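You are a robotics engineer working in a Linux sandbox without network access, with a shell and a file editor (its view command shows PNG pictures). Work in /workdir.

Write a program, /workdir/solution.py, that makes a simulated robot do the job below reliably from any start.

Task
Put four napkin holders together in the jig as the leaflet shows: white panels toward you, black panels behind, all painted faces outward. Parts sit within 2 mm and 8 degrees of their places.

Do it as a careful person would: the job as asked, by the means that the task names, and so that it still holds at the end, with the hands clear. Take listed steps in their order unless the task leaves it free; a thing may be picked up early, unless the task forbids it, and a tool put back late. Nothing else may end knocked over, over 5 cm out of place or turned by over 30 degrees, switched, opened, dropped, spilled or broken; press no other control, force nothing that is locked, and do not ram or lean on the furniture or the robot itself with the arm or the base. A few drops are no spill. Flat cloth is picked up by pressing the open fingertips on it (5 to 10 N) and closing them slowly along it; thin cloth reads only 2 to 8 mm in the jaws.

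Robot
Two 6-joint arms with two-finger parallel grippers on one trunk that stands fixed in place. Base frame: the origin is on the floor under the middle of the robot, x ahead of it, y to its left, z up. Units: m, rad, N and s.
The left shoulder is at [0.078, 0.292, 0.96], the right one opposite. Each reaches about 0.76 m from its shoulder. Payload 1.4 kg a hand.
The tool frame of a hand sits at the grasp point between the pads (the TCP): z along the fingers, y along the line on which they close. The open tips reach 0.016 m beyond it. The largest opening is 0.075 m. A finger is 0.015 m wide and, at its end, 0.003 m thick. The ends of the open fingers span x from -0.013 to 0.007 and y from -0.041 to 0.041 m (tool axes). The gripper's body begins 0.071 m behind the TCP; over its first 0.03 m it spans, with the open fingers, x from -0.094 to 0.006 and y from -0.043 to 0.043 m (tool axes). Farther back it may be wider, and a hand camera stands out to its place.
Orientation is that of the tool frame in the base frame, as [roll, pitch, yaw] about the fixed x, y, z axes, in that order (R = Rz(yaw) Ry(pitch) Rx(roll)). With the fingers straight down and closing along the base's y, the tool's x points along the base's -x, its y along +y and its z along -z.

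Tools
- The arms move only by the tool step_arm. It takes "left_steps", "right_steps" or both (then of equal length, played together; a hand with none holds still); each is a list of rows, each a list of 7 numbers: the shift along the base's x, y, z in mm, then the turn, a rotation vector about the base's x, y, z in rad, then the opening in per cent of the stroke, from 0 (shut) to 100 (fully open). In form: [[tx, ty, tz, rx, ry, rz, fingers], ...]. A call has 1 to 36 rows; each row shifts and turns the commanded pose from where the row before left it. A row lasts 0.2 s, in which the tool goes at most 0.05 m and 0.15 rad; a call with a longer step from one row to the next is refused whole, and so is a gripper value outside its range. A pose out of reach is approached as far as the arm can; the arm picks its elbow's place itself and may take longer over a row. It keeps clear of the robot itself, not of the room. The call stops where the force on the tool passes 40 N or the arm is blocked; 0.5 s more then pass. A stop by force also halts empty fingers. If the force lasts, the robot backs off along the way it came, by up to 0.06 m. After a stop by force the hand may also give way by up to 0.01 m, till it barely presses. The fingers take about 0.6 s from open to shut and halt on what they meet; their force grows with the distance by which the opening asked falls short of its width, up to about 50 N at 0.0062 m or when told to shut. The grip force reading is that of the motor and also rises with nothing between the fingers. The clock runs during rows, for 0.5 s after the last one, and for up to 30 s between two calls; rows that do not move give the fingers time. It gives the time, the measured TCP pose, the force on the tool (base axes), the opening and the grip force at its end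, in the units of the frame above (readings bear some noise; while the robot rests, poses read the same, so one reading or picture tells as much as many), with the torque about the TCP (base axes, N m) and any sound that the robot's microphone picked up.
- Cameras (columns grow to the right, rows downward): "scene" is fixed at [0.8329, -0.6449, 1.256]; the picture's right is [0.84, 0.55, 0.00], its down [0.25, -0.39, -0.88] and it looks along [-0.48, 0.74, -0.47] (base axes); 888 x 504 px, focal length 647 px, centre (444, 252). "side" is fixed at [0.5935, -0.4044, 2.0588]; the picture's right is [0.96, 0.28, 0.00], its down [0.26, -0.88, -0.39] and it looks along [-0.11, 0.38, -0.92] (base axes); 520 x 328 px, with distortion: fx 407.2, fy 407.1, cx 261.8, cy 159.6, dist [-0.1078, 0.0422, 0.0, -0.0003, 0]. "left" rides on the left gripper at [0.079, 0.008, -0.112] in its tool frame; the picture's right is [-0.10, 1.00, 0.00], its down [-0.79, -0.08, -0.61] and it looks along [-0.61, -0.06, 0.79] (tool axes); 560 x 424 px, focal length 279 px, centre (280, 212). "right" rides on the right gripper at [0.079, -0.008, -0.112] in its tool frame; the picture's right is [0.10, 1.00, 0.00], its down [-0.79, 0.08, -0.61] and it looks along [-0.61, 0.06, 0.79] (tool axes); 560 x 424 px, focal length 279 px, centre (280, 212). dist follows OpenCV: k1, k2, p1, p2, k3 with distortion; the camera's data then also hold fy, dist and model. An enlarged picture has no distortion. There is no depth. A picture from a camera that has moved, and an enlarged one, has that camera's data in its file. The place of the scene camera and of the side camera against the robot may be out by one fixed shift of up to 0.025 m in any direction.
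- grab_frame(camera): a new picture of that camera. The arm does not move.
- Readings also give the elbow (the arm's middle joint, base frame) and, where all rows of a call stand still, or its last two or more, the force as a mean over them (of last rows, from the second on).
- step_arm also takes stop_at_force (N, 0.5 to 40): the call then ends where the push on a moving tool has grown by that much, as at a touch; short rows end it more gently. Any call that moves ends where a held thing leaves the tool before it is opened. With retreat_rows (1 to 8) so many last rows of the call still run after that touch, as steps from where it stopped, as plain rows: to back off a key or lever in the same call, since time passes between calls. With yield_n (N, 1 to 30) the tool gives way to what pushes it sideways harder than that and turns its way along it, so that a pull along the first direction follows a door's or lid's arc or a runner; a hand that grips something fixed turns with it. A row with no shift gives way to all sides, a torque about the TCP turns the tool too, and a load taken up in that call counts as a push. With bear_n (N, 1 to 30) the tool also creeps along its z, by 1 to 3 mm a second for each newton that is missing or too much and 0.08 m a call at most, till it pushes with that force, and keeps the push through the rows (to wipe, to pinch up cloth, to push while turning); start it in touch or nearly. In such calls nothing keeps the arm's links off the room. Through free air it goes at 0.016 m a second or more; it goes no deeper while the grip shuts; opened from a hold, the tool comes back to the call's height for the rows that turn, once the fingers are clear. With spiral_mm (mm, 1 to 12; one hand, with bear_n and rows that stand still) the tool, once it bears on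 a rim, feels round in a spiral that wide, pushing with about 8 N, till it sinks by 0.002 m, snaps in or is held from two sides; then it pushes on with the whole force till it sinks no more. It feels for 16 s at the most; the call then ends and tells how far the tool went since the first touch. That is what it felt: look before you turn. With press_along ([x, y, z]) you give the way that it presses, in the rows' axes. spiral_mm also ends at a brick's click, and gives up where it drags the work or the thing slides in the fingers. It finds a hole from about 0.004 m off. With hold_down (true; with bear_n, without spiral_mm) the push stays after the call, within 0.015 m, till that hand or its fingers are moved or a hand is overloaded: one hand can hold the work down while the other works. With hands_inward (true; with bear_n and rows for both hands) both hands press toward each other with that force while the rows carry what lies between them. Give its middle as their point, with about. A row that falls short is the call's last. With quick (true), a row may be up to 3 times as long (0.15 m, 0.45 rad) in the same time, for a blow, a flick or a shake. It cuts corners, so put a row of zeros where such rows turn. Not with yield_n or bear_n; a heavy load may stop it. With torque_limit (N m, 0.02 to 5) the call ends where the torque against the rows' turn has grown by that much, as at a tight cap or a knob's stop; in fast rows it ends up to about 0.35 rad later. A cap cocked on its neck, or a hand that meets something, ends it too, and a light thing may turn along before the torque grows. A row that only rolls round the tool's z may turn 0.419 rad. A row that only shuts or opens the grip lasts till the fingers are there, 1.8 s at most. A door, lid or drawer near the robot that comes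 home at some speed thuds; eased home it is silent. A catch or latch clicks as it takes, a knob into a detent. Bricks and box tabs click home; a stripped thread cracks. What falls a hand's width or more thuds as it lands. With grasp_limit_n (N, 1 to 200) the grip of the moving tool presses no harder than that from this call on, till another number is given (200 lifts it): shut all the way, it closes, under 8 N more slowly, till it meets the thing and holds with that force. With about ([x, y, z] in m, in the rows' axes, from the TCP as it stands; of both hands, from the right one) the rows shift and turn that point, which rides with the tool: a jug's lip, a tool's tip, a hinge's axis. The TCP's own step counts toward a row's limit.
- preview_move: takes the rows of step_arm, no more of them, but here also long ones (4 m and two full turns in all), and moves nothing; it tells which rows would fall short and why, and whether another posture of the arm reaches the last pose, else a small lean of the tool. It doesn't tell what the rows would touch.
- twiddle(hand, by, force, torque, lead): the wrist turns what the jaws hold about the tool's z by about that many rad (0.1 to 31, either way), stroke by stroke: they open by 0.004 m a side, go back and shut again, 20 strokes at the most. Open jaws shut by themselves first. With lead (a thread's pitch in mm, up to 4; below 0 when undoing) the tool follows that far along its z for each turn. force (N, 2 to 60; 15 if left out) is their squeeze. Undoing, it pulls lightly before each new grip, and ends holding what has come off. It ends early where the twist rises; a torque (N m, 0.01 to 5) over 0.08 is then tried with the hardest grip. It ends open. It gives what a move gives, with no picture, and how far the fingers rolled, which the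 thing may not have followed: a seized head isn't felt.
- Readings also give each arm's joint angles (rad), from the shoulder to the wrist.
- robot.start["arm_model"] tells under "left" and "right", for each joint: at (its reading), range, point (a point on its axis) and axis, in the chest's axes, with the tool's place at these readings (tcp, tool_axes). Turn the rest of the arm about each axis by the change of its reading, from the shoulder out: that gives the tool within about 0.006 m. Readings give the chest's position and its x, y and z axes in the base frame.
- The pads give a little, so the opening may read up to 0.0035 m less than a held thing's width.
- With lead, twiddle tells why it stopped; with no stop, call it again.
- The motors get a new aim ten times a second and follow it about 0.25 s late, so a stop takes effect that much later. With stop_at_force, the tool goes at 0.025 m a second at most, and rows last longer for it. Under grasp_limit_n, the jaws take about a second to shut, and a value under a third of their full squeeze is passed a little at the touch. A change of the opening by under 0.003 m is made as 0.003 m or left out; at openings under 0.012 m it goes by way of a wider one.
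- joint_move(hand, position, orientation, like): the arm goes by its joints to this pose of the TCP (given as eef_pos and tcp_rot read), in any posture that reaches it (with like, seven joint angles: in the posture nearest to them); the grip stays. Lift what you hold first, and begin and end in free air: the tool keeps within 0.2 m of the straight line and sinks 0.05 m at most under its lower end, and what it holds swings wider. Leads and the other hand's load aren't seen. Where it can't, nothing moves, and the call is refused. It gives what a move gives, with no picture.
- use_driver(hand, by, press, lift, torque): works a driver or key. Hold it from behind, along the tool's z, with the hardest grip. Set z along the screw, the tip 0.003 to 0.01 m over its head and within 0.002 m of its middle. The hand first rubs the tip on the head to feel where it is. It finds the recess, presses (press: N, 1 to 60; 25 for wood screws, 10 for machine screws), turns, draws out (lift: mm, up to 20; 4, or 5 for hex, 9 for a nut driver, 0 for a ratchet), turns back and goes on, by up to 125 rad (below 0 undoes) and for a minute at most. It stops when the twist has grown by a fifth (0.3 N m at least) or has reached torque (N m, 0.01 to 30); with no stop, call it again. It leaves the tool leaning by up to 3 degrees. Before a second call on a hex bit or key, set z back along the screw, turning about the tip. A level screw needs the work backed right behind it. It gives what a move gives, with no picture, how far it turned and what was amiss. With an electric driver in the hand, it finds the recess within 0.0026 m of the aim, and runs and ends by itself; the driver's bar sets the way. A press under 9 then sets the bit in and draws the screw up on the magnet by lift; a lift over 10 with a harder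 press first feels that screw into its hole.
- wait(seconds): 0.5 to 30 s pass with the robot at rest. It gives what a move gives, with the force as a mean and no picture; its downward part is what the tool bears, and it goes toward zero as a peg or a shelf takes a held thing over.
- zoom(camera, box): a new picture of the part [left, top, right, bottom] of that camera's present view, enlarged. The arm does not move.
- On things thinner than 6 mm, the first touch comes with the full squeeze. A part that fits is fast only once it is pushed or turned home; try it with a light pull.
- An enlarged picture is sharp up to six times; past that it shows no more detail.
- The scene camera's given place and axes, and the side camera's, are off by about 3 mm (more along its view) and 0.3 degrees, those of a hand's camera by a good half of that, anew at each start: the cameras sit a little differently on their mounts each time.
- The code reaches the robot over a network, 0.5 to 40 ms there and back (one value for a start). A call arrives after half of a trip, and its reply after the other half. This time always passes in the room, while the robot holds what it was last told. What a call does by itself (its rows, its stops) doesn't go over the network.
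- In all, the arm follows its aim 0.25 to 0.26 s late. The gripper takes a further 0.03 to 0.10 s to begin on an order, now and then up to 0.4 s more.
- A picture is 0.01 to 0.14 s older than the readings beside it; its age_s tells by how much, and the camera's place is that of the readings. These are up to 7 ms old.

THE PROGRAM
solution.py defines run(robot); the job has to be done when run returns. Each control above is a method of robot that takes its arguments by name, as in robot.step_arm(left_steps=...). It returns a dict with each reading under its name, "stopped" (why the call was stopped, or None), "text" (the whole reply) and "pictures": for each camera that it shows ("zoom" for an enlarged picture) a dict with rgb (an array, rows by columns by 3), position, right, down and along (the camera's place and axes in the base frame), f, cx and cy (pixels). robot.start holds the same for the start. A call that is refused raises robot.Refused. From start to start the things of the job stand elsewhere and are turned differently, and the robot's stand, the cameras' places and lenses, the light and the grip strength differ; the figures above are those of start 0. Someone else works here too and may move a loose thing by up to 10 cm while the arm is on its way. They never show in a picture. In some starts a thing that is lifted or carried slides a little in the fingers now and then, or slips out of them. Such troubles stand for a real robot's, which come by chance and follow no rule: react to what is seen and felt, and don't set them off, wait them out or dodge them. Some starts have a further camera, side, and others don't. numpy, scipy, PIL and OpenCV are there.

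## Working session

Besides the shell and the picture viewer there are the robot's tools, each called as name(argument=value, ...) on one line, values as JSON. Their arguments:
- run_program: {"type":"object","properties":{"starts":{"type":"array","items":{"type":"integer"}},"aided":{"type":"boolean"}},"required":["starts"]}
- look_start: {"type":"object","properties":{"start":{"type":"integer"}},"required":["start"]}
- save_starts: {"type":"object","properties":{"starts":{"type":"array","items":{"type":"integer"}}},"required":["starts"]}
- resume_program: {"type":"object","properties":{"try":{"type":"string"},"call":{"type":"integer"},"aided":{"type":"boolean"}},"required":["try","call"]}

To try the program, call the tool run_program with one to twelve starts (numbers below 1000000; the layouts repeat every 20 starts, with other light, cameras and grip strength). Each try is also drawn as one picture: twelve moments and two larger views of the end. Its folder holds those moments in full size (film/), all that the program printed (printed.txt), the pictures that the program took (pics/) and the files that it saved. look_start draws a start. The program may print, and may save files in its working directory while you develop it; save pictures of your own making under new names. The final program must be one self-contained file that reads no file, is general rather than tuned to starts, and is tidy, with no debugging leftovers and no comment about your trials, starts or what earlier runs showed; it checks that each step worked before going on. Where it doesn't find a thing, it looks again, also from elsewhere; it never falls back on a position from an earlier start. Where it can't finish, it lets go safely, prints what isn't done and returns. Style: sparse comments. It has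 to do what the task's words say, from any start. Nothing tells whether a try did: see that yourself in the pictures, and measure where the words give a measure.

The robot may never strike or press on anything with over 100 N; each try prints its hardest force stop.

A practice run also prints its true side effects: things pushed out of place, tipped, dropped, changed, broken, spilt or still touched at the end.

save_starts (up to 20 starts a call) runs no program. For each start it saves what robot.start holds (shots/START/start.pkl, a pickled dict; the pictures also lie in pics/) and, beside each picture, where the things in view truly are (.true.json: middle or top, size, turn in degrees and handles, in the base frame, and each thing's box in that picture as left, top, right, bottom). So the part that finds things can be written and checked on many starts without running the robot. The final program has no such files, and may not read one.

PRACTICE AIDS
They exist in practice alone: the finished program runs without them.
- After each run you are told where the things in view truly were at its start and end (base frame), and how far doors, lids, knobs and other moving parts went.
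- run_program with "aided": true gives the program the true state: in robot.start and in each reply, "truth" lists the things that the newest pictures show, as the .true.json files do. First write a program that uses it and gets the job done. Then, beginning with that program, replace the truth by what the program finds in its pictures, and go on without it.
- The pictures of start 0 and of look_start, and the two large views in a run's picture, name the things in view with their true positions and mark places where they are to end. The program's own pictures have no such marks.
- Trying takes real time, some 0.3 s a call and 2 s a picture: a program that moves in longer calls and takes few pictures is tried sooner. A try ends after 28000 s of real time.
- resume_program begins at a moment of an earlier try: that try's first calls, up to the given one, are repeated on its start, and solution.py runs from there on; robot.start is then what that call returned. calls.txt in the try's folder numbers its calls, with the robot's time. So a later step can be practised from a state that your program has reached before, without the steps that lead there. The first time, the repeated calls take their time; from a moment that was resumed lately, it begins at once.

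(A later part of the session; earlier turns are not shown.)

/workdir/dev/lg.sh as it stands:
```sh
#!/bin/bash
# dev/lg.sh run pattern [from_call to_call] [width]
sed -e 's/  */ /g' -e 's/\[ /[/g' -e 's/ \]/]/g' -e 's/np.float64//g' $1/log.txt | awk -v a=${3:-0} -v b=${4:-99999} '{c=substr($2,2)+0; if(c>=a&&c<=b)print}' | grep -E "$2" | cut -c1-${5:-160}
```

```bash
cd /workdir && cat parts/f_plan.py
```

```text
# ---------------------------------------------------------------- choosing grips

HALF_TURN = rot("z", math.pi)
REGRIP = 20.0
UPRIGHT = 20 * DEG


class Grips:
    """Tool poses in a part's frame, the width that they hold, and what speaks against each."""

    def __init__(self, poses, width, cost):
        self.poses, self.width, self.cost = poses, width, cost + np.zeros(len(poses))
        self.opening = min(width + 0.011, STROKE)

    def where(self, chosen):
        return Grips(self.poses[chosen], self.width, self.cost[chosen])

    def best(self, extra, count):
        """The cheapest few, once this is added to their cost."""
        total = self.cost + extra
        return Grips(self.poses, self.width, total).where(np.argsort(total)[:min(count, np.isfinite(total).sum())])


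def edge_grips(top, width, depth, places):
    """Across a lying part whose upper face has the frame top, with the fingertips this deep."""
    along, tilt, cant, flip = grid(np.array(places) * MM, np.arange(-52, 53, 6.5) * DEG,
                                   np.array([0, 9, -9, 18, -18]) * DEG, [0, math.pi])
    height = -depth + 6.3 * MM * abs(np.sin(tilt)) - 0.44 * width * abs(np.sin(cant))
    poses = shift(along, 0, height) @ rot("x", cant) @ rot("z", flip) @ rot("y", math.pi + tilt) @ shift(z=-0.016)
    return Grips(top @ poses, width, tilt ** 2 + 20 * abs(along) + 8 * abs(cant))


def face_grips():
    """On the faces of a panel, from all round its rim."""
    rim = np.array([(x, z) for x in (-38, -26, -13, 0, 13, 26, 38) for z in (11, 57)]
                   + [(x, z) for x in (-38, 38) for z in (26, 42)]
                   + [(x, z) for x in (-49, -45, 45, 49) for z in (52, 58)]) * MM
    spot, tilt, flip = grid(range(len(rim)), np.arange(-180, 180, 7.5) * DEG, [0, math.pi])
    x, z = rim[spot.astype(int)].T
    poses = shift(x, 0, z) @ rot("y", math.pi + tilt) @ rot("z", flip)
    tips, roots = (abs(carry(poses, [[0, 0, depth]])[:, 0] - [0, 0, 0.0344]) for depth in (0.016, -0.024))
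    fits = (tips[:, 0] < 0.044) & (tips[:, 2] < 0.028) & ((roots[:, 0] > 0.05) | (roots[:, 2] > 0.0344))
    return Grips(poses, 0.003, 0.5 * tilt ** 2 + 15 * abs(x) + 150 * np.maximum(abs(x) - 0.04, 0)).where(fits)


GRIPS = {"base": [edge_grips(top, 0.05, 0.0047, [0, 4, -4, 15, -15, 28, -28, 36, -36, 42, -42]) for top in FACES["base"]],
         "white": [face_grips()] + [edge_grips(top, 0.069, 0.0027, [0, 6, -6]) for top in FACES["white"]]}
GRIPS["black"] = GRIPS["white"]


class Place:
    """Where a part belongs: a pocket of the jig, or a pair of slots in the base that lies in a pocket."""

    def __init__(self, name, kind, T, pocket=None):
        self.name, self.kind, self.local, self.pocket, self.part = name, kind, T, pocket, None

    @property
    def T(self):
        if self.pocket is None:
            return self.local
        return (self.pocket.part.T if self.pocket.part else self.pocket.local) @ self.local

    def variants(self):
        return [self.T, self.T @ HALF_TURN] if self.kind == "base" else [self.T]


def rise(kind):
    """How far a part is lifted before it travels."""
    return 0.045 if kind == "base" else 0.095


def held(arm):
    return Grips(arm.grasp[None], arm.width, 0)


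def effort(arm, tools, opening, lift, bodies, slack=0):
    """Cost of working at each tool pose and rising from it; infinite where the arm cannot. Slack trims the margins."""
    q = arm.joints(shift(z=np.array([0, 0.15, 0.5, 1]) * lift)[:, None] @ tools)
    margin = leeway(q).min(0) + 0.05 * slack
    able = np.flatnonzero(margin > 0)
    for level in q:
        if len(able):
            able = able[arm.room(level[able], bodies, opening) > -(0.4 + 1.5 * slack) * MM]
    cost = np.full(len(tools), np.inf)
    cost[able] = 0.15 / (margin[able] + 0.05)
    return cost


def apart(holding, grips):
    """The room that each grip leaves to a hand that holds the part, also on its way in."""
    first = Body(finger_solids(min(holding.width + 0.021, STROKE)) + PALM, shift(z=1) @ holding.poses[0])
    points, margins = hand_skin(min(grips.width + 0.023, STROKE))
    tools = shift(z=1) @ grips.poses
    return np.min([clearance(carry(tools @ shift(z=-back), points), margins + 4 * MM, [first])
                   for back in (0, 0.02, 0.045)], axis=0)


class Planner:
    def __init__(self, cell):
        self.cell, self.failures = cell, 0

    def surroundings(self, *without):
        return self.cell.scene(*without) + [self.cell.trunk()]

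    def picking(self, arm, part, grips):
        return effort(arm, part.T @ grips.poses, grips.opening, rise(part.kind), self.surroundings(part))

    def placing(self, arm, part, grips, place, slack=0):
        """Cost of setting a part in its place with each grip, for each way round."""
        cost = np.full((len(place.variants()), len(grips.poses)), np.inf)
        steady = ((abs(grips.poses[:, 0, 3]) < 0.031 + 0.005 * slack) & (grips.poses[:, 2, 2] < -0.6 + 0.06 * slack)
                  & (abs(grips.poses[:, 1, 1]) > 0.9))
        bodies = self.surroundings(part)
        for row, T in zip(cost, place.variants()):
            row[steady] = effort(arm, T @ grips.poses[steady], grips.opening - 0.003, rise(part.kind), bodies, slack)
        return cost

    def setters(self, arm, part, place, count):
        """The best grips with which this arm can set a part in its place."""
        grips = GRIPS[part.kind][0]
        return grips.best(self.placing(arm, part, grips, place).min(0), count)

    @staticmethod
    def covers(part, place):
        """Whether a loose part is in the way of a place."""
        column = np.vstack([carry(shift(z=z) @ place.T, SKINS[place.kind]) for z in (0, 0.006, 0.012)])
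        return clearance(column[None], 0, [part])[0] < 3 * MM

    def open_places(self, part, places):
        others = [other for other in self.cell.loose() if other is not part]
        return [place for place in places if not any(self.covers(other, place) for other in others)]

    def onward(self, arm, part, grips, places):
        """Cost of getting a part from each grip of this arm into one of the places."""
        if part.kind == "base" and grips.poses[0, 2, 2] < 0:
            cost = np.full(len(grips.poses), REGRIP)
        else:
            own = any(len(self.setters(arm, part, place, 1).poses) for place in places)
            cost = np.full(len(grips.poses), (2 if own else 3) * REGRIP)
            for place in places:
                final = self.setters(arm.other, part, place, 6)
                for k in range(len(final.poses)):
                    spare = apart(final.where([k]), grips)
                    cost = np.minimum(cost, np.where(spare > 3 * MM, REGRIP + final.cost[k] - 100 * spare + 2, np.inf))
        for place in self.open_places(part, places):
            cost = np.minimum(cost, self.placing(arm, part, grips, place).min(0))
        return cost

    def fetch(self, part, places):
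        """The cheapest way to pick a part up, as an arm and a grip, or None."""
        options = []
        for arm, grips in itertools.product(self.cell.arms, GRIPS[part.kind]):
            grips = grips.best(self.picking(arm, part, grips), 400)
            if len(grips.poses):
                whim = random.uniform(0, 1.5 * self.failures + 1e-9, len(grips.poses))
                options.append((arm, grips.best(self.onward(arm, part, grips, places) + whim, 1)))
        return min(options, key=lambda option: option[1].cost[0], default=None)

    def resting_spot(self, arm, pockets):
        """A tool pose that lays the held base on free table, whence it can be taken to a pocket."""
        part, bodies = arm.load, self.surroundings()
        x, y, yaw = grid(np.arange(-0.42, 0.43, 0.03), np.arange(-0.16, 0.17, 0.025), np.arange(0, 360, 15) * DEG)
        spots = shift(x, y, 0.0055) @ rot("z", yaw)
        rim = carry(spots, part.skin * [1, 1, 0] + [0, 0, 0.004])
        spots = spots[(rim[..., 1].min(1) > TABLE_EDGE) & (clearance(rim, 0, bodies) > 9 * MM)]
        closing = arm.grasp[:3, 1] * np.sign(arm.grasp[1, 1])
        grasp = rot("x", -math.atan2(closing[2], closing[1])) @ arm.grasp
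        points, margins = hand_skin(0.061)
        lowest = min((carry(grasp, points)[:, 2] - margins).min(), carry(grasp, arm.cargo)[:, 2].min())
        grasp = shift(z=-0.005 - lowest) @ grasp
        cost = effort(arm, spots @ grasp, 0.061, 0.045, bodies)
        spots, cost = spots[np.isfinite(cost)], cost[np.isfinite(cost)]
        onward = 3 * REGRIP + 100 * norm(spots[:, :2, 3] - (self.cell.rig.floor() @ shift(0.4))[:2, 3], axis=1)
        for taker, pocket in itertools.product(self.cell.arms, pockets):
            grips = self.setters(taker, part, pocket, 4)
            for grip, extra in zip(grips.poses, grips.cost):
                onward = np.minimum(onward, effort(taker, spots @ grip, grips.opening + 0.008, 0.045, bodies) + extra)
        if not len(spots):
            raise Setback("no free spot to lay a base on")
        return spots[np.argmin(cost + onward)] @ grasp

    def meeting(self, giver, places):
        """Where the giver should hold its part out, and the grip with which the other hand takes it."""
        taker, part, bodies = giver.other, giver.load, self.surroundings()
        grips = GRIPS[part.kind][0]
        spare = apart(held(giver), grips)
        grips = grips.best(np.where(spare > 0, -100 * spare, np.inf), 600)
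        grips = grips.best(self.onward(taker, part, grips, places), 600)
        ways = shift(z=np.array([0, -0.05]))
        for count in (30, 60, 60, 150, 600):
            chosen = grips.where(grips.cost < grips.cost[:1] + REGRIP / 2) if count < 600 else grips
            chosen = chosen.best(random.uniform(0, count / 100, len(chosen.cost)), count)
            poses = shift(*carry(self.cell.rig.floor(), random.uniform((0.28, -0.2, 0.88), (0.52, 0.2, 1.05), (20000, 3))).T)
            poses[:, :3, :3] = Rotation.random(len(poses), random).as_matrix()
            poses = poses[poses[:, 1, 3] > TABLE_EDGE + 0.05]
            q = giver.joints(poses @ giver.grasp @ ways[:, None])
            keep = np.flatnonzero(leeway(q).min(0) > 0.15)[:60000 // count]
            poses, own, q = poses[keep], leeway(q[:, keep]).min(0), q[0, keep]
            reach = taker.joints(poses[:, None] @ chosen.poses @ ways[:, None, None])
            other = leeway(reach).min(0)
            cost = (0.3 / own + abs(q - giver.q) @ LEVERS + 6 * poses[:, 2, 3])[:, None] + chosen.cost
            cost = np.where(other > 0.1, cost + 0.3 / np.maximum(other, 0.1), np.inf)
            for i, k in zip(*np.unravel_index(np.argsort(cost, axis=None)[:min(150, np.isfinite(cost).sum())], cost.shape)):
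                if (giver.room(q[i, None], bodies, cargo=giver.cargo)[0] > TRANSIT
                        and taker.room(reach[:, i, k], bodies + giver.bodies(q[i])[1:]).min() > 1.5 * TRANSIT):
                    return q[i], chosen.where([k])
        raise Setback("the hands find no way to meet")

    def dumping(self, arm):
        """A tool pose that brings the held part down onto free table, as flat as may be."""
        x, y, heading, tilt, roll = random.uniform((-0.4, -0.15, -3.2, 0, -3.2), (0.4, 0.15, 3.2, 1, 3.2), (4000, 5)).T
        tools = shift(x, y) @ rot("z", heading) @ rot("y", math.pi - tilt) @ rot("z", roll)
        tools[:, 2, 3] = 2 * MM - carry(tools, arm.cargo)[..., 2].min(1)
        cargo, bodies = carry(tools, arm.cargo), self.surroundings()
        free = (clearance(cargo * [1, 1, 0] + [0, 0, 0.01], 0, bodies) > 9 * MM) & (cargo[..., 1].min(1) > TABLE_EDGE)
        cost = effort(arm, tools[free], arm.width + 0.009, 0.045, bodies) + 100 * cargo[free, :, 2].max(1)
        if not np.isfinite(cost).any():
            raise Setback("no free spot to lay a part on")
        return tools[free][np.argmin(cost)]

    def touches(self, part):
        """Tool poses from which the shut fingertips can draw a lying part along.

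        Upright fingertips hold by friction. Slanted ones slide, so they start beside a slot and hook a corner into it.
        """
        count = 40000
        hook = (random.uniform(size=count) < 0.95) & (part.kind == "base")
        heading, roll = random.uniform(-math.pi, math.pi, (2, count))
        tilt = np.where(hook, random.uniform(0.5, 1.1, count), random.uniform(-UPRIGHT, UPRIGHT, count))
        tools = rot("z", heading) @ rot("y", math.pi - tilt) @ rot("z", roll * hook)
        tips = carry(tools, grid((-0.0055, 0.0055), (-0.003, 0.003), (0.016, 0.01)).T)
        weight = np.exp((tips[..., 2].min(1, keepdims=True) - tips[..., 2]) / (0.2 * MM))
        lowest = np.einsum("nk,nkc->nc", weight / weight.sum(1, keepdims=True), tips)
        flanks = tips - lowest[:, None]
        blunt = (abs(flanks[..., :2]) * [0.25, 0.4] - flanks[..., 2:]).max((1, 2)) > 0.1 * MM
        spots = random.uniform(-1, 1, (count, 3)) * (part.half - 10 * MM) * [1, 1, 0]
        spots[hook] = np.sign(spots[hook]) * [0.028, 0.015, 0]
        tools[:, :3, 3] = spots - lowest
        under = carry(part.top, part.underside)
        gaps = np.minimum(clearance(under[:, None], 0, self.surroundings(part)), under[:, 2] - under[:, 2].min())
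        borne = part.underside[gaps < 2.5 * MM, None, :2] + grid((-MM, MM), (-MM, MM)).T
        sides = ConvexHull(borne.reshape(-1, 2)).equations
        overhang = np.maximum((spots[:, :2] @ sides[:, :2].T + sides[:, 2]).max(1) + 3 * MM, 0)
        cost = tilt ** 2 + 20 * norm(spots, axis=1) + 600 * overhang
        return Grips(part.top @ tools, 0, cost).where(~(hook & blunt))

    def slides(self, part):
        """Poses to which a lying part can be drawn: down on the table, or still on what bears it."""
        bodies, level = self.surroundings(part), shift(z=2 * part.half[2] - part.top[2, 3]) @ part.level()
        outline, middle = carry(part.T, part.skin) + [0, 0, 1.5 * MM], part.top[:3, 3]
        least = min(clearance(outline[None], 0, bodies)[0], 1 * MM) - 1 * MM
        for length, heading in grid([0.02, 0.04, 0.07, 0.1, 0.14, 0.19], np.arange(0, 360, 20) * DEG).T:
            slide = length * np.array([math.cos(heading), math.sin(heading), 0])
            swept = outline + np.linspace(0, slide, 20)[:, None]
            if clearance(swept, 0, bodies).min() < least or (middle + slide)[1] < TABLE_EDGE + 0.035:
                continue
            if clearance(carry(shift(*slide + [0, 0, 0.004]) @ level, part.skin)[None], 0, bodies)[0] > 3 * MM:
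                yield shift(*slide) @ level
            elif clearance(swept[-1:], 0, bodies)[0] < 3 * MM:
                yield shift(*slide) @ part.T

    def coaxing(self, part):
        """How to drag a part to where it can be gripped: the arm, the tool's pose on it and the part's new pose."""
        start, bodies, best, least = part.T, self.surroundings(part), None, np.inf
        touches, reach = self.touches(part), []
        for arm in self.cell.arms:
            near = touches.best(np.where(leeway(arm.joints(touches.poses)) > 0, 0, np.inf), 2000)
            reach.append((arm, near.best(effort(arm, shift(z=0.002) @ near.poses, 0, 0.03, bodies), 60)))
        for end, (arm, tools) in itertools.product(self.slides(part), reach):
            slide = (end - start)[:3, 3]
            for share in (1, 0.66, 0.33):
                drawn = shift(*slide * [share, share, share == 1] + [0, 0, 0.002]) @ tools.poses
                tools = tools.best(effort(arm, drawn, 0, 0.03, bodies) / 3, 60)
            cost = 0.3 * tools.cost.min(initial=np.inf) + 15 * norm(slide) + random.uniform(0, 0.1 + self.failures)
            if cost + 1 < least:
                part.T, grips = end, GRIPS[part.kind][0]
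                ease = np.sort(np.concatenate([grips.cost + self.picking(hand, part, grips) for hand in self.cell.arms]))
                cost += min(ease[8], 30 + 100 * norm((self.cell.rig.floor() @ arm.root - end)[:2, 3]))
                if cost < least:
                    best, least = (arm, tools.poses[0], end), cost
        part.T = start
        return best
```

```bash
cd /workdir && cat parts/g_job.py
```

```text
# ---------------------------------------------------------------- the job

def squared(part, grasp):
    """A grasp as the closed jaws make it: on the part's middle plane and square to it."""
    axis = np.eye(3)[abs(grasp[:3, 1]).argmax()]
    middle = (part.solids[0].low + part.solids[0].high) / 2
    closing = grasp[:3, 1] * np.sign(grasp[:3, 1] @ axis)
    return nudged(grasp, np.r_[axis * (middle - grasp[:3, 3]), np.cross(closing, axis)])


def sits(part, place):
    limits = np.repeat([MM, DEG], 3) * ((2.5, 2.5, 2, 7, 2, 2) if place.pocket else (1.8, 1.8, 1.4, 1.8, 1.4, 1.6))
    return any(np.all(abs(gap(T, part.T)) < limits) for T in place.variants())


def lean(part, place):
    return abs(gap(place.T, part.T)[3])


class Job:
    def __init__(self, robot):
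        self.cell = Cell(robot)
        self.plan = Planner(self.cell)
        rows = [[Place(f"{row} {side}", "base", shift(x, y, 0.0175)) for side, x in (("left", -0.064), ("right", 0.064))]
                for row, y in (("back", 0.046), ("front", -0.046))]
        walls = [("black", shift(y=0.02) @ HALF_TURN), ("white", shift(y=-0.02))]
        # The leaflet's order: all bases, then row by row from the back, black before white.
        self.steps = [rows[0] + rows[1]] + [[Place(pocket.name, kind, T, pocket) for pocket in row]
                                            for row in rows for kind, T in walls]
        self.places = [place for step in self.steps for place in step]
        self.fumbles = 0

    # -- taking

    def sight(self, arm, part):
        """Find a part again from close by. The rack says where a racked one is; a lying one has to show itself."""
        if part.racked and not arm.locate().placed:
            raise Setback("the rack is not to be made out")
        view = arm.shoot(arm.frame(carry(part.T, part.corners), 190))
        if part.racked:
            self.cell.refit(part, [view], [spread((0.5, 0.3, 0.2), (1, 0.2, 0.3))])
        elif not self.cell.refit(part, [view], [spread(2, 3), spread(6, 7)]):
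            self.cell.lose(part)
        return view

    def arrive(self, arm, part, grip, opening, height):
        """Go over a part, and tell whether it lies as expected."""
        planned = part.T
        arm.other.park()
        arm.grip(opening)
        arm.travel(arm.joints(shift(z=height) @ part.T @ grip))
        if part.racked:
            self.sight(arm, part)
        else:
            arm.locate()
            self.cell.ground(part, self.sight(arm, part))
        return amiss(planned, part.T) < 5 * MM

    def clasp(self, arm, part, width):
        before = arm.asked
        arm.grip(0)
        if not max(width - 0.0045, 1.2 * MM) < arm.opening < width + 0.003:
            arm.grip(before)
            raise Setback(f"the {arm.side} hand did not get the {part.kind} part")
        arm.load, arm.width, arm.grasp = part, width, squared(part, inv(part.T) @ arm.tool)
        part.racked = False
        self.cell.sync()

    def pick(self, arm, part, grip):
        lift, bodies = rise(part.kind), self.plan.surroundings(part)
        for opening in np.minimum(grip.opening + np.array([0.009, 0.004, 0]), STROKE):
            if np.isfinite(effort(arm, part.T @ grip.poses, opening, lift, bodies)[0]):
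                break
        if not self.arrive(arm, part, grip.poses[0], opening, lift):
            return

        def look():
            return arm.locate() if part.racked else self.sight(arm, part)

        arm.steer(lambda: shift(z=0.016 if grip.width > 0.01 else 0.04) @ part.T @ grip.poses[0], look, 2 * MM)
        arm.steer(lambda: part.T @ grip.poses[0], look, 1.5 * MM, 3, pace=5 * MM, stop_at_force=20)
        self.clasp(arm, part, grip.width)
        start = arm.tool
        arm.move(shift(z=0.018) @ start, pace=4 * MM)
        arm.move(shift(z=lift) @ start)

    def drag(self, part):
        """Draw a part over the table under the shut fingertips."""
        way = self.plan.coaxing(part)
        if way is None:
            raise Setback(f"a {part.kind} part lies out of reach")
        arm, touch, end = way
        grip, slide = inv(part.T) @ touch, (end - part.T)[:2, 3]
        if not self.arrive(arm, part, grip, 0, 0.03):
            return
        arm.steer(lambda: shift(z=0.005) @ part.T @ grip, lambda: self.sight(arm, part), 1.8 * MM)
        tip = inv(part.top) @ part.T @ grip @ shift(z=0.016)
        hooks = -tip[2, 2] < math.cos(UPRIGHT) - 0.01
        down = shift(z=(part.T @ grip - arm.tool)[2, 3] - (0.009 if hooks else 0.003)) @ arm.tool
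        caught = shift(*part.top[:3, 1] * np.sign(tip[1, 3]) * 0.012 * hooks) @ down
        arm.follow([arm.tool, down, caught, shift(*slide) @ caught, shift(*slide, 0.015) @ caught], 4 * MM)
        arm.move(shift(z=0.03) @ arm.tool)
        part.T = end
        self.cell.forget(part)
        self.plan.failures += 0.5

    # -- holding

    def gauge(self, arm, views):
        """Correct the held part's pose in the hand from pictures."""
        slides = [spread((2, 0.5, 2), (0.6, 2, 0.6), arm.tool), spread((8, 3, 8), (3, 10, 3), arm.tool)]
        pads = arm.tool @ shift(z=0.01)
        swivels = pads @ rot("y", np.array([22, -22, 44, -44, 66, -66, 88, -88]) * DEG) @ inv(pads) @ arm.load.T
        if not self.cell.refit(arm.load, views, slides, swivels):
            raise Setback(f"the {arm.load.kind} part is not to be made out in the hand")
        arm.grasp = inv(arm.load.T) @ arm.tool

    @staticmethod
    def release(arm):
        start, arm.load = arm.tool, None
        arm.grip(arm.width + 0.009)
        arm.move(shift(z=0.045) @ start, pace=8 * MM)

    def lay_down(self, arm, tool):
        arm.other.park()
        arm.travel(arm.joints(shift(z=0.045) @ tool))
        arm.locate()
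        arm.steer(lambda: tool, arm.locate, 1.5 * MM, 3, pace=6 * MM, stop_at_force=20)
        self.release(arm)

    def discard(self, arm):
        part = arm.load
        self.lay_down(arm, self.plan.dumping(arm))
        self.cell.forget(part)

    def hand_over(self, giver, places):
        taker, part = giver.other, giver.load
        q, grip = self.plan.meeting(giver, places)
        taker.park()
        giver.travel(q)
        giver.locate()
        taker.grip(grip.width + 0.023)

        def tool(back):
            return part.T @ grip.poses[0] @ shift(z=-back)

        # The taker sees the part edge on as it closes in, so it has a look at the face beforehand.
        face = part.T @ FACES[part.kind][0]
        towards = (tool(0.05) @ taker.mount - face)[:3, 3]
        towards /= norm(towards)
        normal = face[:3, 2] * np.sign(face[:3, 2] @ (towards + [0, 0, 1]))
        facing = towards + 0.8 * normal + [0, 0, 0.4]
        taker.face([face[:3, 3] + 0.006 * normal], span=(0.17, 0.24), facing=facing / norm(facing))
        self.gauge(giver, [taker.shoot(taker.frame(carry(part.T, part.corners), 190))])
        taker.travel(taker.joints(tool(0.05)))
        taker.steer(lambda: tool(0.035), None, 3 * MM)
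        try:
            taker.steer(lambda: tool(0), None, 2 * MM, 3, pace=6 * MM, stop_at_force=20)
            self.clasp(taker, part, grip.width)
        except Setback:
            taker.move(tool(0.05), pace=8 * MM)
            raise
        giver.load = None
        giver.grip(giver.width + 0.021)
        giver.move(giver.tool @ shift(z=-0.05), pace=8 * MM)

    # -- setting in

    def lay_in(self, arm, home, look):
        """Dip one corner of a base into its pocket, then lay it flat against the end wall and the side wall in turn."""
        signs = np.array([(1, 1, 0), (1, -1, 0), (-1, 1, 0), (-1, -1, 0)])
        corners = signs * [0.05, 0.025, 0] - [0, 0, 0.0055]
        pivots = shift(*corners.T)
        edges = home @ pivots @ rot("x", -7 * DEG * signs[:, 1]) @ inv(pivots)
        dips = edges @ pivots @ rot("y", 3.5 * DEG * signs[:, 0]) @ inv(pivots)
        cost = effort(arm, shift(z=0.006) @ dips @ arm.grasp, 0.05, 0.01, self.plan.surroundings(), slack=1)
        k = np.argmin(cost + random.uniform(0, 0.2, 4))
        dip, edge = dips[k], edges[k]

        def tool(T, along, across, up=1.2):
            return shift(*(home[:3, :3] @ (signs[k] * [along, across, 0]) + [0, 0, up]) * MM) @ T @ arm.grasp

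        def heights():
            return (carry(arm.load.T, corners) - carry(home, corners))[:, 2]

        arm.steer(lambda: tool(dip, -3, -3, 7), look, 3 * MM, 2)
        for _ in range(3):
            arm.move(tool(dip, -3, -3), pace=2.5 * MM)
            look()
            if heights()[k] < 2.5 * MM:
                break
        # It hovers meanwhile: pressed down, it would not slide, and pressed sideways, it would not sink.
        arm.follow([arm.tool, tool(dip, 4, -3), tool(edge, 3.5, -3), tool(edge, 0, -2), tool(edge, 0, 4),
                    tool(home, 0, 3.5), tool(home, 0, 0, 0), tool(home, 0, 0, -3)], 2 * MM)
        look()
        return heights().max() < 2.4 * MM

    @staticmethod
    def slot_in(arm, place, look):
        """Lower a panel's tabs into their slots; where they land beside them, lift, correct and lower again."""
        def tool(height):
            return shift(z=height) @ place.T @ arm.grasp

        arm.steer(lambda: tool(0.008), look, 1.6 * MM, 3)
        way = [arm.tool]
        for _ in range(6):
            step = damped(gap(arm.load.T, place.T)) * [1, 1, 0, 1, 1, 1]
            above = nudged(way[-1], step) if len(way) > 1 else nudged(arm.tool, step)
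            depth = 0.011 if len(way) > 1 else (arm.load.T - place.T)[2, 3] + 0.0025
            arm.follow(way + [above, shift(z=-depth) @ above], 1.8 * MM)
            look()
            log("   LAND", gap(place.T, arm.load.T) * U)
            if (arm.load.T - place.T)[2, 3] < 3 * MM:
                for _ in range(3):
                    if carry(inv(place.T) @ arm.load.T, [[-0.04, 0, 0], [0.04, 0, 0]])[:, 2].max() < 1 * MM:
                        return True
                    arm.move(shift(z=-0.002) @ tool(0), pace=1 * MM)
                    look()
                return False
            way = [arm.tool, shift(z=0.011) @ arm.tool]
        return False

    @staticmethod
    def right(arm, place, grip):
        """The slots leave a panel room to lean; taking hold of it from above sets it upright."""
        arm.grip(0.021)
        arm.steer(lambda: shift(z=0.002) @ place.T @ grip, arm.locate, 1.5 * MM, 2, pace=6 * MM, stop_at_force=20)
        arm.grip(0)
        arm.width = 0.003
        arm.move(shift(z=-0.002) @ arm.tool)

    def insert(self, arm, place):
        cell, part, helper = self.cell, arm.load, arm.other
        way = np.argmin(self.plan.placing(arm, part, held(arm), place, slack=1))

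        def tool(height):
            return shift(z=height) @ place.variants()[way] @ arm.grasp

        helper.park()
        arm.travel(arm.joints(tool(rise(part.kind))))
        arm.locate()
        around = carry(place.T, grid((-0.06, 0.06), (-0.03, 0.03), (-0.005, 0.02)).T)
        if place.pocket:
            arm.move(tool(0.03))
            helper.face(carry(place.T, grid((-0.04, 0, 0.04), 0, 0.004).T), span=(0.16, 0.24),
                        facing=np.array([0, -0.82, 0.57]), bodies=arm.bodies(arm.joints(tool(0))))

        def second_view():
            return [helper.locate(helper.frame(np.vstack([around, carry(part.T, part.corners)])))] if place.pocket else []

        def look():
            views = [arm.locate(arm.frame(around, 260))] + second_view()
            if not any(view.placed for view in views):
                raise Setback("the jig is not to be made out")
            if place.pocket:
                cell.refit(place.pocket.part, views, [spread((0.3, 0.3, 0.02), (0.02, 0.02, 0.3))])
            self.gauge(arm, views)
            log("   LOOK err", gap(place.variants()[way], part.T) * U)

        look()
        for _ in range(4):
            if not np.isfinite(self.plan.placing(arm, part, held(arm), place, slack=1.5)[way, 0]):
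                raise Setback(f"the {part.kind} part lies badly in the hand")
            arm.steer(lambda: tool(0.014), look, 4 * MM)
            if self.slot_in(arm, place, look) if place.pocket else self.lay_in(arm, place.variants()[way], look):
                break
            arm.move(shift(z=0.016) @ arm.tool, pace=5 * MM)
            look()
        else:
            raise Setback(f"the {part.kind} part does not go in")
        for attempt in range(7):
            if attempt:
                self.right(arm, place, arm.grasp)
            self.release(arm)
            cell.wait(1.5)
            priors = [spread(0.5, (3, 0.5, 0.5)) if place.pocket else spread(1, 1.5), spread(5, 6)]
            if not cell.refit(part, [arm.locate(arm.frame(around, 260))] + second_view(), priors):
                cell.lose(part)
            log("   FINAL err", gap(place.variants()[way], part.T) * U)
            if not sits(part, place):
                raise Setback(f"the {part.kind} part does not sit")
            if not place.pocket or lean(part, place) < 1.5 * DEG:
                break
        if not place.pocket:
            part.T = part.T @ HALF_TURN if way else part.T
            part.T = nudged(place.T, gap(place.T, part.T) * [1, 1, 0, 0, 0, 1])
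        place.part, part.seat, self.plan.failures = part, place, 0
        arm.barred, helper.barred = [], []

    # -- the whole

    def deliver(self, arm, places):
        """Set the held part in, or pass it on to a better grip."""
        part, plan = arm.load, self.plan
        if arm.width > 0.01:
            with contextlib.suppress(Setback):
                self.gauge(arm, [arm.shoot(arm.frame(carry(part.T, part.corners)))])
        places = plan.open_places(part, places)
        costs = [plan.placing(arm, part, held(arm), place, slack=1).min() for place in places]
        log("HOLD", arm.side, six(arm.grasp), np.array(costs))
        if np.isfinite(costs).any():
            self.insert(arm, places[np.argmin(costs)])
        elif part.kind == "base" and arm.grasp[2, 2] < 0:
            self.lay_down(arm, plan.resting_spot(arm, [pocket for pocket in self.steps[0] if not pocket.part]))
        else:
            self.hand_over(arm, places)

    def choose(self, places):
        """Pick up the most fitting part for one of these places, or make one fit to be picked up."""
        cell, plan, kind, options = self.cell, self.plan, places[0].kind, []
        for part in cell.loose(kind):
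            way = plan.fetch(part, places)
            if part.racked and not way:
                continue
            cost = way[1].cost[0] if way else 5 * REGRIP + random.uniform()
            cost -= 6 * REGRIP * any(plan.covers(part, place) for place in places) + 3 * REGRIP * (not part.racked)
            # Far black panels go first, while the hand can lean over the jig; near white ones while places are many.
            options.append((cost + {"base": 0, "black": -900, "white": 100}[kind] * part.T[1, 3], part, way))
        if not options:
            raise Setback(f"the {kind} panels are out of reach")
        _, part, way = min(options, key=lambda option: option[0])
        log("CHOOSE", kind, six(part.T), [round(o[0], 1) for o in options], way and (way[0].side, six(way[1].poses[0]), way[1].cost))
        if way:
            self.pick(way[0], part, way[1])
        else:
            self.drag(part)

    def inspect(self):
        """Look the holders over from both sides, and open the places whose parts do not sit."""
        views = []
        for arm in self.cell.nearest_arms(np.zeros(3))[::-1]:
            arm.other.park()
            side = -0.45 if arm.side == "left" else 0.45
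            try:
                arm.face([[0, 0, 0.1]], span=(0.2, 0.28), facing=np.array([side, -0.45, 0.77]))
            except Setback:
                continue
            views.append(arm.locate(arm.frame(grid((-0.13, 0.13), (-0.09, 0.09), (0, 0.09)).T)))
        views = [view for view in views if view.placed]
        if not views:
            raise Setback("the holders are not to be made out")
        walls = [place for place in self.places if place.pocket]
        for place in walls[::-1]:
            part = place.part
            seen = self.cell.refit(part, views, [spread(0.5, (2, 0.5, 0.5)), spread(3, 4)])
            log("   INSPECT", place.kind, place.name, seen, gap(place.T, part.T) * U)
            if seen is False or not sits(part, place):
                place.part = part.seat = None
        if not all(place.part for place in walls):
            return False
        for place, arm in itertools.product(walls, self.cell.nearest_arms(np.zeros(3))):
            if lean(place.part, place) > 2.5 * DEG and self.plan.failures < 6:
                for grip in self.plan.setters(arm, place.part, place, 1).poses:
                    arm.other.park()
                    arm.travel(arm.joints(shift(z=0.045) @ place.T @ grip))
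                    arm.steer(lambda: shift(z=0.045) @ place.T @ grip, arm.locate, 2 * MM)
                    self.right(arm, place, grip)
                    self.release(arm)
                    self.plan.failures += 1
                    return False
        return True

    def withdraw(self):
        """Lift the hands that are down among things."""
        for arm in self.cell.arms:
            if arm.room(arm.q[None], self.cell.scene(), cargo=arm.cargo)[0] < TRANSIT:
                arm.move(shift(z=0.045) @ arm.tool, pace=8 * MM)

    def advance(self):
        """Do what comes next; True once all is done and checked."""
        places = next(filter(None, ([place for place in step if not place.part] for step in self.steps)), [])
        holder = next((arm for arm in self.cell.arms if arm.load), None)
        if holder and self.fumbles >= 5:
            self.discard(holder)
        elif holder:
            self.deliver(holder, places)
        elif self.cell.missing():
            self.cell.search()
        elif places:
            self.choose(places)
        else:
            return self.inspect()
        return False

    def work(self):
        for _ in range(250):
            try:
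                if self.plan.failures:
                    self.withdraw()
                if self.advance():
                    return
                self.fumbles = 0
            except (Setback, self.cell.robot.Refused) as reason:
                log("SETBACK", reason)
                self.plan.failures += 1
                self.fumbles += 1
                if self.plan.failures > 16:
                    raise
        raise Setback("the work makes no headway")

    def leave(self):
        """Lay down whatever is still held, and take the hands clear."""
        self.withdraw()
        for arm in sorted(self.cell.arms, key=lambda arm: arm.load is not None) * 2:
            with contextlib.suppress(Setback, self.cell.robot.Refused):
                if arm.load:
                    self.discard(arm)
                arm.park()


def run(robot):
    job = Job(robot)
    try:
        job.cell.survey()
        job.work()
        print("The four napkin holders are put together.")
    except (Setback, robot.Refused) as reason:
        undone = [f"{place.name} {place.kind}" for place in job.places if not place.part]
        print(f"Stopped, as {reason}. Not done: {', '.join(undone) or 'the last check'}.")
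    if job.cell.rig:
        job.leave()
```

```bash
cd /workdir && cat dev/lib.py dev/debug.py dev/main_t.py dev/main_x.py dev/ed.py
```

```text
import glob, json, pickle, sys, time, os
for f in sorted(glob.glob('/workdir/parts/*.py')): exec(open(f).read())
from PIL import Image
np.set_printoptions(precision=2, suppress=True, linewidth=170)
U = np.repeat([1000, 1 / DEG], 3)
def six(T): return gap(np.eye(4), T) * U
def picture(path):
    p = json.load(open(path[:-4] + '.json')); p['rgb'] = np.array(Image.open(path).convert('RGB')); return p
class Fake:
    def __init__(s, start): s.start = pickle.load(open(f'/workdir/shots/{start}/start.pkl', 'rb'))
class Loader(pickle.Unpickler):
    def persistent_load(self, k): return None if k == "robot" else globals()[k]
def _noview(d):
    v = View.__new__(View); v.__dict__.update(d); v.covers = []; v.rgb = np.zeros((v.size[1], v.size[0], 3), np.float32); return v
def checkpoint(path): return Loader(open(path, 'rb')).load()[0]
def replay(cell, arm, path, locate=True):
    v = View(picture(path)); q = inverse(inv(arm.root) @ v.stated @ inv(inv(arm.reading0) @ arm.lens.stated)); cell.rig.moved(arm, q - arm.q); arm.q = q
    cell.shoot = lambda *a: v; cell.sync()
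    return arm.locate() if locate else arm.place_view(v)
def prepare(cell, start):
    s = Fake(start % 20).start
    for arm in cell.arms: arm.reading0 = pose(s[arm.side + '_eef_pos'], Rotation.from_euler('xyz', s[arm.side + '_tcp_rot']).as_rotvec())
@functools.cache
def pic_index(run):
    fs = sorted(glob.glob(f'{run}/pics/*.json')); fs = [f for f in fs if 'true' not in f]
    js = [json.load(open(f)) for f in fs]
    return fs, np.array([[*j['position'], *j['along'], *j['right'], j['f'] / 1e3, j['cx'] / 1e3, j['cy'] / 1e3] for j in js])
def load_fit(run, n):
    views, covers, body, T, scene, prior, share, count = Loader(open(f'{run}/f{n:04d}.pkl', 'rb')).load()
    fs, keys = pic_index(run)
    for v, c in zip(views, covers):
        v.covers = c; d = abs(keys - np.r_[v.stated[:3, 3], v.stated[:3, 2], v.stated[:3, 0], v.f / 1e3, (v.centre + .5) / 1e3]).max(1)
        if d.min() < 3e-4: v.file = fs[d.argmin()]; v.rgb = View(picture(v.file[:-5] + '.png')).rgb
        else: print('no picture', v.name, d.min())
    return views, body, T, scene, prior, share, count
def wire(view, bodies, scene):
    im = np.clip(view.rgb[..., ::-1], 0, 255).astype(np.uint8).copy()
    for b, col in zip(bodies, [(0, 255, 255), (0, 0, 255), (255, 255, 0), (255, 0, 255)] * 9):
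        p, _ = outline(view, b, 4)
        if len(p):
            for x in view.project(p[view.shows(p, scene, .4 * MM)])[0]: cv2.circle(im, tuple(np.rint(x * 16).astype(int)), 12, col, -1, cv2.LINE_AA, 4)
    return im

# ---- dev only
import pickle, time, sys, traceback
np.set_printoptions(precision=2, suppress=True, linewidth=170)
U = np.repeat([1000, 1 / DEG], 3)
LOG = open("log.txt", "w"); CLOCK = [0, 0]; NPIC = [0]; DUMP = dict(fits=False)
SETBACKS = []
def log(*a):
    if a[0] == "SETBACK": SETBACKS.append("c%d %s" % (CLOCK[1], str(a[1])[:60]))
    print("%6.1f c%d" % tuple(CLOCK), *a, file=LOG, flush=True)
def six(T): return gap(np.eye(4), T) * U
def draw(view, targets, scene):
    im = np.clip(view.rgb[..., ::-1], 0, 255).astype(np.uint8).copy()
    e = Edges(view, targets, scene, 3, 7)
    if len(e.points):
        for p, a, b in zip(e.pixels, *e.peaks()):
            cv2.circle(im, tuple(np.rint(p * 16).astype(int)), 16, (255, 255, 0) if b > .3 and abs(a) < 1 else (0, 0, 255), -1, cv2.LINE_AA, 4)
    if view.covers:
        g = np.stack(np.meshgrid(np.arange(0, view.size[0], 4.), np.arange(0, view.size[1], 4.)), -1)
        for c in cv2.findContours((view.cast(g, view.covers)[2] >= 0).astype(np.uint8), cv2.RETR_LIST, cv2.CHAIN_APPROX_SIMPLE)[0]:
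            cv2.polylines(im, [(c * 4).astype(np.int32)], True, (255, 0, 255), 1)
    return im
def dump(view, targets, scene, tag=""):
    NPIC[0] += 1; cv2.imwrite("o%03d.jpg" % NPIC[0], draw(view, targets, scene)); return "o%03d" % NPIC[0]
_fit_camera, _fit_body, _note, _shoot = fit_camera, fit_body, Cell.note, Cell.shoot
def fit_camera(view, targets, scene, prior):
    views = [view]; T = view.T; r = _fit_camera(view, targets, scene, prior)
    log("  cam", views[0].name, "%.2f %d" % (r.share, r.count), gap(T, views[0].T) * U, dump(views[0], targets, scene) if DUMP["fits"] or r.share < .5 else ""); return r
def fit_body(views, body, scene, prior):
    T = body.T; r = _fit_body(views, body, scene, prior); sc = scene if body in scene else scene + [body]
    if hasattr(body, "kind"):
        with open("f%04d.pkl" % (NPIC[0] + 1), "wb") as f: _P(f).dump((views, [v.covers for v in views], body, T, scene, prior, r.share, r.count))
    log("  fit", getattr(body, "kind", "-"), [v.name for v in views], "%.2f %d" % (r.share, r.count), "moved", gap(T, body.T) * U, "at", six(body.T), *([dump(v, [body], sc) for v in views] if DUMP["fits"] else [])); return r
def note(self, reply):
    CLOCK[0] = reply["time_s"]; CLOCK[1] += 1; self.reply = reply; _note(self, reply)
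    if reply["stopped"]: log("  STOP", reply["stopped"][:150])
def shoot(self, camera, box=None):
    CLOCK[1] += 1; v = _shoot(self, camera, box); v.name = camera[0] + str(CLOCK[1]) + ("z" if box is not None else ""); return v
Cell.note, Cell.shoot, View.name = note, shoot, "start"
_step = Arm.step
def step(self, rows, **o):
    T = self.tool if self.cell.rig else np.eye(4); rows = np.array(rows); r = _step(self, rows, **o); R = self.cell.rig.floor()[:3, :3] if self.cell.rig else np.eye(3); p = self.cell.reply
    log(" ", self.side[0], len(rows), "cmd", (np.kron(np.eye(2), R) @ rows.sum(0) * U).round(1), "got", (gap(T, self.tool if self.cell.rig else T) * U).round(1), "F", (R @ p[self.side + "_ft_force"]).round(), "open %.1f" % (self.opening * 1e3), o or ""); return r
Arm.step = step
def _step2(self, rows, **o):
    r = step(self, rows, **o)
    if "bear_n" in o: log("  TEXT", self.cell.reply["text"].split("time_s")[0][:330].replace("\n", " "), "...", self.cell.reply["text"][-200:].replace("\n", " "))
    return r
Arm.step = _step2
class _P(pickle.Pickler):
    def persistent_id(self, o):
        if (isinstance(o, type) or o is _noview) and globals().get(o.__name__) is o and o.__module__ == View.__module__: return o.__name__
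        return "robot" if o is ROBOT[0] else None
    def reducer_override(self, o):
        if isinstance(o, View): return (_noview, ({k: v for k, v in o.__dict__.items() if k not in ("rgb", "covers")},))
        return NotImplemented
def _noview(d):
    v = View.__new__(View); v.__dict__.update(d); v.covers = []; v.rgb = np.zeros((v.size[1], v.size[0], 3), np.float32); return v
class _U(pickle.Unpickler):
    def persistent_load(self, k): return ROBOT[0] if k == "robot" else globals()[k]
ROBOT = [None]
def checkpoint(job):
    reply = job.cell.__dict__.pop("reply", None)
    with open("k%04d.pkl" % CLOCK[1], "wb") as f: _P(f).dump((job, list(CLOCK)))
    job.cell.reply = reply; log("CHECKPOINT")
def restore(text):
    import base64, io, zlib
    job, CLOCK[:] = _U(io.BytesIO(zlib.decompress(base64.b64decode(text)))).load(); return job
def _wrap(cls, name):
    f = getattr(cls, name)
    def g(self, *a, **k):
        checkpoint(self); log(name.upper(), *[getattr(x, "side", getattr(x, "kind", "")) for x in a]); return f(self, *a, **k)
    setattr(cls, name, g)
for _n in ("pick", "insert", "hand_over", "lay_down", "drag", "inspect"):
    if hasattr(Job, _n): _wrap(Job, _n)
def run(robot):
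    DUMP["fits"]=DUMPALL; ROBOT[0]=robot
    t=time.process_time()
    job=restore(STATE) if STATE else Job(robot); cell=job.cell
    try:
        if not STATE: cell.survey()
        job.work()
        print("DONE")
    except Setback as e: print("GAVE UP",e)
    except Exception: traceback.print_exc()
    if cell.rig: job.leave()
    print("cpu %.0f"%(time.process_time()-t), "setbacks:", SETBACKS)
DUMPALL=True
def checkpoint(job): pass
def run(robot):
    DUMP["fits"]=False; ROBOT[0]=robot
    job=restore(STATE); cell=job.cell; arm=cell.arms[0]; arm.asked=0; cell.note(robot.wait(seconds=.5))
    part=max(cell.loose("black"),key=lambda p:p.T[1,3])
    v=cell.shoot("scene"); v.T=cell.rig.floor()@v.stated
    box=v.box(carry(part.T,grid((-.06,.06),0,(0,.14)).T)); ims=[]
    for k in range(12):
        ims.append(cell.shoot("scene",box).rgb[::2,::2,::-1])
        print(k,(arm.tool[:3,3]*1e3).round(1),cell.reply["left_ft_force"],cell.reply["left_moment"],arm.opening,cell.reply["left_grasp_force"],cell.reply["stopped"])
        arm.step([[0,0,.004 if k<6 else .008,0,0,0]])
    cv2.imwrite("m.png",np.vstack([np.hstack(ims[k:k+4]) for k in (0,4,8)]))
A_,B,C,D,E_,F,G=['parts/'+n+'.py' for n in 'a_head b_shapes c_vision d_arm e_cell f_plan g_job'.split()]
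def sub(f,a,b,n=1):
    s=open(f).read(); assert s.count(a)>=1,(f,a); open(f,'w').write(s.replace(a,b) if n==0 else s.replace(a,b,n))
def between(f,a,b,new):
    s=open(f).read(); i=s.index(a); j=s.index(b,i) if b else len(s); open(f,'w').write(s[:i]+new+s[j:])
```

```bash
cd /workdir && ls runs | tail -20; ls runs/031_start117 | grep -E "f05(0|1|2)" ; dev/lg.sh runs/031_start117 "fit|SETBACK|HAND_OVER|PICK|HOLD" 440 520 200 | head -60; cat dev/mock.py
```

```text
023_start115
024_start112
025_start112
026_start112
027_start102
027_start103
027_start104
027_start105
027_start106
027_start108
028_start105
029_start102
030_start102
031_start110
031_start111
031_start113
031_start116
031_start117
031_start119
032_start111
f0506.pkl
f0507.pkl
f0510.pkl
f0511.pkl
f0514.pkl
f0515.pkl
f0518.pkl
f0519.pkl
f0522.pkl
f0523.pkl
f0527.pkl
f0528.pkl
f0529.pkl
 874.3 c442 fit base ['l441z', 'r442z'] 0.83 402 moved [0.02 -0.16 -0.01 0. -0. -0.] at [64.5 45.34 17.49 0. -0.01 0.05] o333 o334
 874.3 c442 fit black ['l441z', 'r442z'] 0.75 237 moved [0.17 0.01 -0.03 0.01 0.04 0.03] at [65.07 65.12 23.85 -0.09 0.04 179.93] o335 o336
 875.9 c445 fit base ['l444z', 'r445z'] 0.80 387 moved [-0.01 0.08 -0.01 0. -0. 0.07] at [64.49 45.43 17.48 0.01 -0.01 0.12] o339 o340
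 875.9 c445 fit black ['l444z', 'r445z'] 0.69 217 moved [0.89 -0.03 1.23 -0.16 -0.15 0.2] at [64.4 65.54 25.63 0.06 -0.37 -179.79] o341 o342
 878.6 c448 fit base ['l447z', 'r448z'] 0.74 351 moved [-0.38 0.58 -0.01 0. -0. -0.04] at [64.11 46.01 17.47 0.01 -0.01 0.08] o345 o346
 878.6 c448 fit black ['l447z', 'r448z'] 0.78 224 moved [-1.01 -0.13 -1.23 0.05 0.31 -0.29] at [64.16 65.84 17.33 0.16 0.24 179.97] o347 o348
 884.4 c453 fit black ['l452z', 'r453z'] 0.80 308 moved [-0.2 0.22 0.33 0.39 0.03 0.05] at [63.96 66.06 17.66 -0.2 0.37 -179.98] o351 o352
 884.4 c453 PICK left white 
 904.8 c460 fit white ['l460z'] 0.93 109 moved [0.24 -0.13 0. 0.04 0.04 0.03] at [-229.76 -72.13 11.5 0.04 0.04 0.03] o354
 915.2 c469 HOLD left [-0.44 0. 57.8 0. -172.51 0.] [0.56 inf]
 937.5 c479 fit base ['l478z', 'r479z'] 0.76 196 moved [-0.01 -0.05 0. 0. 0. -0.08] at [-63.5 45.8 17.47 0.01 0. -0.08] o368 o369
 937.5 c479 fit white ['l478z', 'r479z'] 0.84 239 moved [-0.06 0.04 -3.38 0.03 -0.77 -0.02] at [-63.87 27.13 43.55 0.02 -0.63 -0.05] o370 o371
 939.2 c482 fit base ['l481z', 'r482z'] 0.74 186 moved [-0.01 -0.06 -0. 0. 0. -0.02] at [-63.51 45.74 17.47 0.01 0. -0.1] o374 o375
 939.2 c482 fit white ['l481z', 'r482z'] 0.86 241 moved [0.3 -0.08 -0.57 0.06 -0.17 -0.06] at [-64.05 26.33 31.73 0.02 -0.4 -0.03] o376 o377
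 940.6 c485 fit base ['l484z', 'r485z'] 0.67 169 moved [0. -0.06 -0. 0. 0. 0.] at [-63.51 45.69 17.46 0.01 0. -0.1] o380 o381
 940.6 c485 fit white ['l484z', 'r485z'] 0.72 196 moved [-0.27 -0.01 0.39 -0.03 0.04 -0.04] at [-64.44 25.89 25.4 -0.09 -0.01 -0.15] o382 o383
 943.2 c488 fit base ['l487z', 'r488z'] 0.58 147 moved [-0.12 -0.32 -0.01 0. 0. 0.] at [-63.64 45.37 17.46 0.01 0. -0.1] o386 o387
 943.2 c488 fit white ['l487z', 'r488z'] 0.72 165 moved [0.07 -0.24 0.11 -0.11 -0.05 -0.19] at [-63.75 24.86 17.76 -0.19 -0.02 -0.36] o388 o389
 948.9 c493 fit white ['l492z', 'r493z'] 0.69 229 moved [0.02 0.24 0.17 -4.8 0.02 0.2] at [-63.73 25.1 17.93 -4.99 -0.02 -0.16] o392 o393
 960.5 c503 fit white ['l502z', 'r503z'] 0.75 266 moved [-0.08 0.01 -0.18 4.42 0.05 0.23] at [-63.81 25.11 17.75 -0.57 0.02 0.07] o397 o398
 960.5 c503 PICK left white 
 985.4 c511 fit white ['l511z'] 1.00 120 moved [0.01 -0.04 0.03 0.1 0.01 0.07] at [-229.99 23.96 11.53 0.1 0.01 0.07] o400
 994.1 c518 HOLD left [-0.63 0. 56.21 0. 157.6 -0.] [0.21]
"""Kinematic dry run of the whole job from true layouts."""
exec(open('dev/lib.py').read())
import traceback, collections
V=os.environ.get('V')
def log(*a):
    if V and a[0] in('CHOOSE','HOLD','SETBACK'): print('   ',*a)
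    if a[0]=='SETBACK': EV.append('!'+str(a[1])[:40])
class Robot:
    class Refused(Exception): pass
    def wait(s,seconds): return s.step_arm()
    def __init__(s,start):
        s.start=Fake(start).start; s.hold={}; s.t=0
        s.T={h:pose(s.start[h+'_eef_pos'],Rotation.from_euler('xyz',s.start[h+'_tcp_rot']).as_rotvec()) for h in('left','right')}; s.o={'left':.075,'right':.075}
    def step_arm(s,**k):
        for h in s.T:
            for r in k.get(h+'_steps',[]):
                assert norm(r[:3])<=50 and norm(r[3:6])<=.15,r
                s.T[h]=nudged(s.T[h],np.r_[np.array(r[:3])*MM,r[3:6]]); s.o[h]=r[6]*.00075; s.t+=.2
        s.t+=.5; out={'stopped':None}
        for h in s.T: out.update({h+'_eef_pos':s.T[h][:3,3],h+'_tcp_rot':Rotation.from_matrix(s.T[h][:3,:3]).as_euler('xyz'),h+'_opening':max(s.o[h],s.hold.get(h,0))})
        return out
class Dummy: placed=True
Arm.locate=lambda s,b=None:Dummy(); Arm.shoot=lambda s,b=None:Dummy()
def refit(self,part,views,priors):
    if part not in [a.load for a in self.arms]:
        for p in JOB.places:
            if p.kind==part.kind and not p.part:
                for T in p.variants():
                    if amiss(T,part.T)<.008: part.T=T
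    return True
Cell.refit=refit; Cell.ground=lambda *a:None; Cell.forget=lambda *a:None
_clasp=Job.clasp
def clasp(self,arm,part,width): self.cell.robot.hold[arm.side]=width-.001; _clasp(self,arm,part,width)
Job.clasp=clasp
def wrap(n,f):
    def g(self,*a):
        if len(EV)>90: raise RuntimeError('loop')
        if V and n=='drag': print('   drag',six(a[0].T).round())
        EV.append(n[0]+(a[0].side[0].upper() if hasattr(a[0],'side') else '')); 
        for arm in self.cell.arms:
            if not arm.load: self.cell.robot.hold[arm.side]=0
        return f(self,*a)
    setattr(Job,n,g)
for n in('pick','insert','hand_over','lay_down','drag'): wrap(n,getattr(Job,n))
def setup(start,seed):
    global JOB,EV,random
    random=np.random.default_rng(seed); EV=[]
    w=pickle.load(open(f'tmp/lay_{start}.pkl','rb'))
    JOB=job=Job(Robot(start)); cell=job.cell; cell.rig=Rig(w['station'],False)
    for arm in cell.arms: cell.rig.state[arm.block][:9]=random.normal(size=9)*np.r_[.8,.6,.6,2.8,1.6,2.2,.3,.3,.3]*DEG+np.r_[[0]*6,.2,.5,.6]*DEG
    if seed>=20: cell.rig.state[:2]=random.normal(size=2)*.007
    cell.leaflet=Body(leaflet_solids(),w['leaflet']); cell.parts+=[Part('base',T) for T in w['bases']]
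    return job
if __name__=='__main__':
  for a in sys.argv[1:]:
    job=setup(int(a)%20,int(a)); t=time.time(); r='ok'
    try: job.work()
    except Setback as e: r='GAVE UP'
    except Exception: traceback.print_exc(); r='CRASH'
    print(a,r,'%.0fs sim %.0f'%(time.time()-t,job.cell.robot.t),' '.join(EV).replace('iL','iL|').replace('iR','iR|').replace('| ','|')[:330],flush=True)
```

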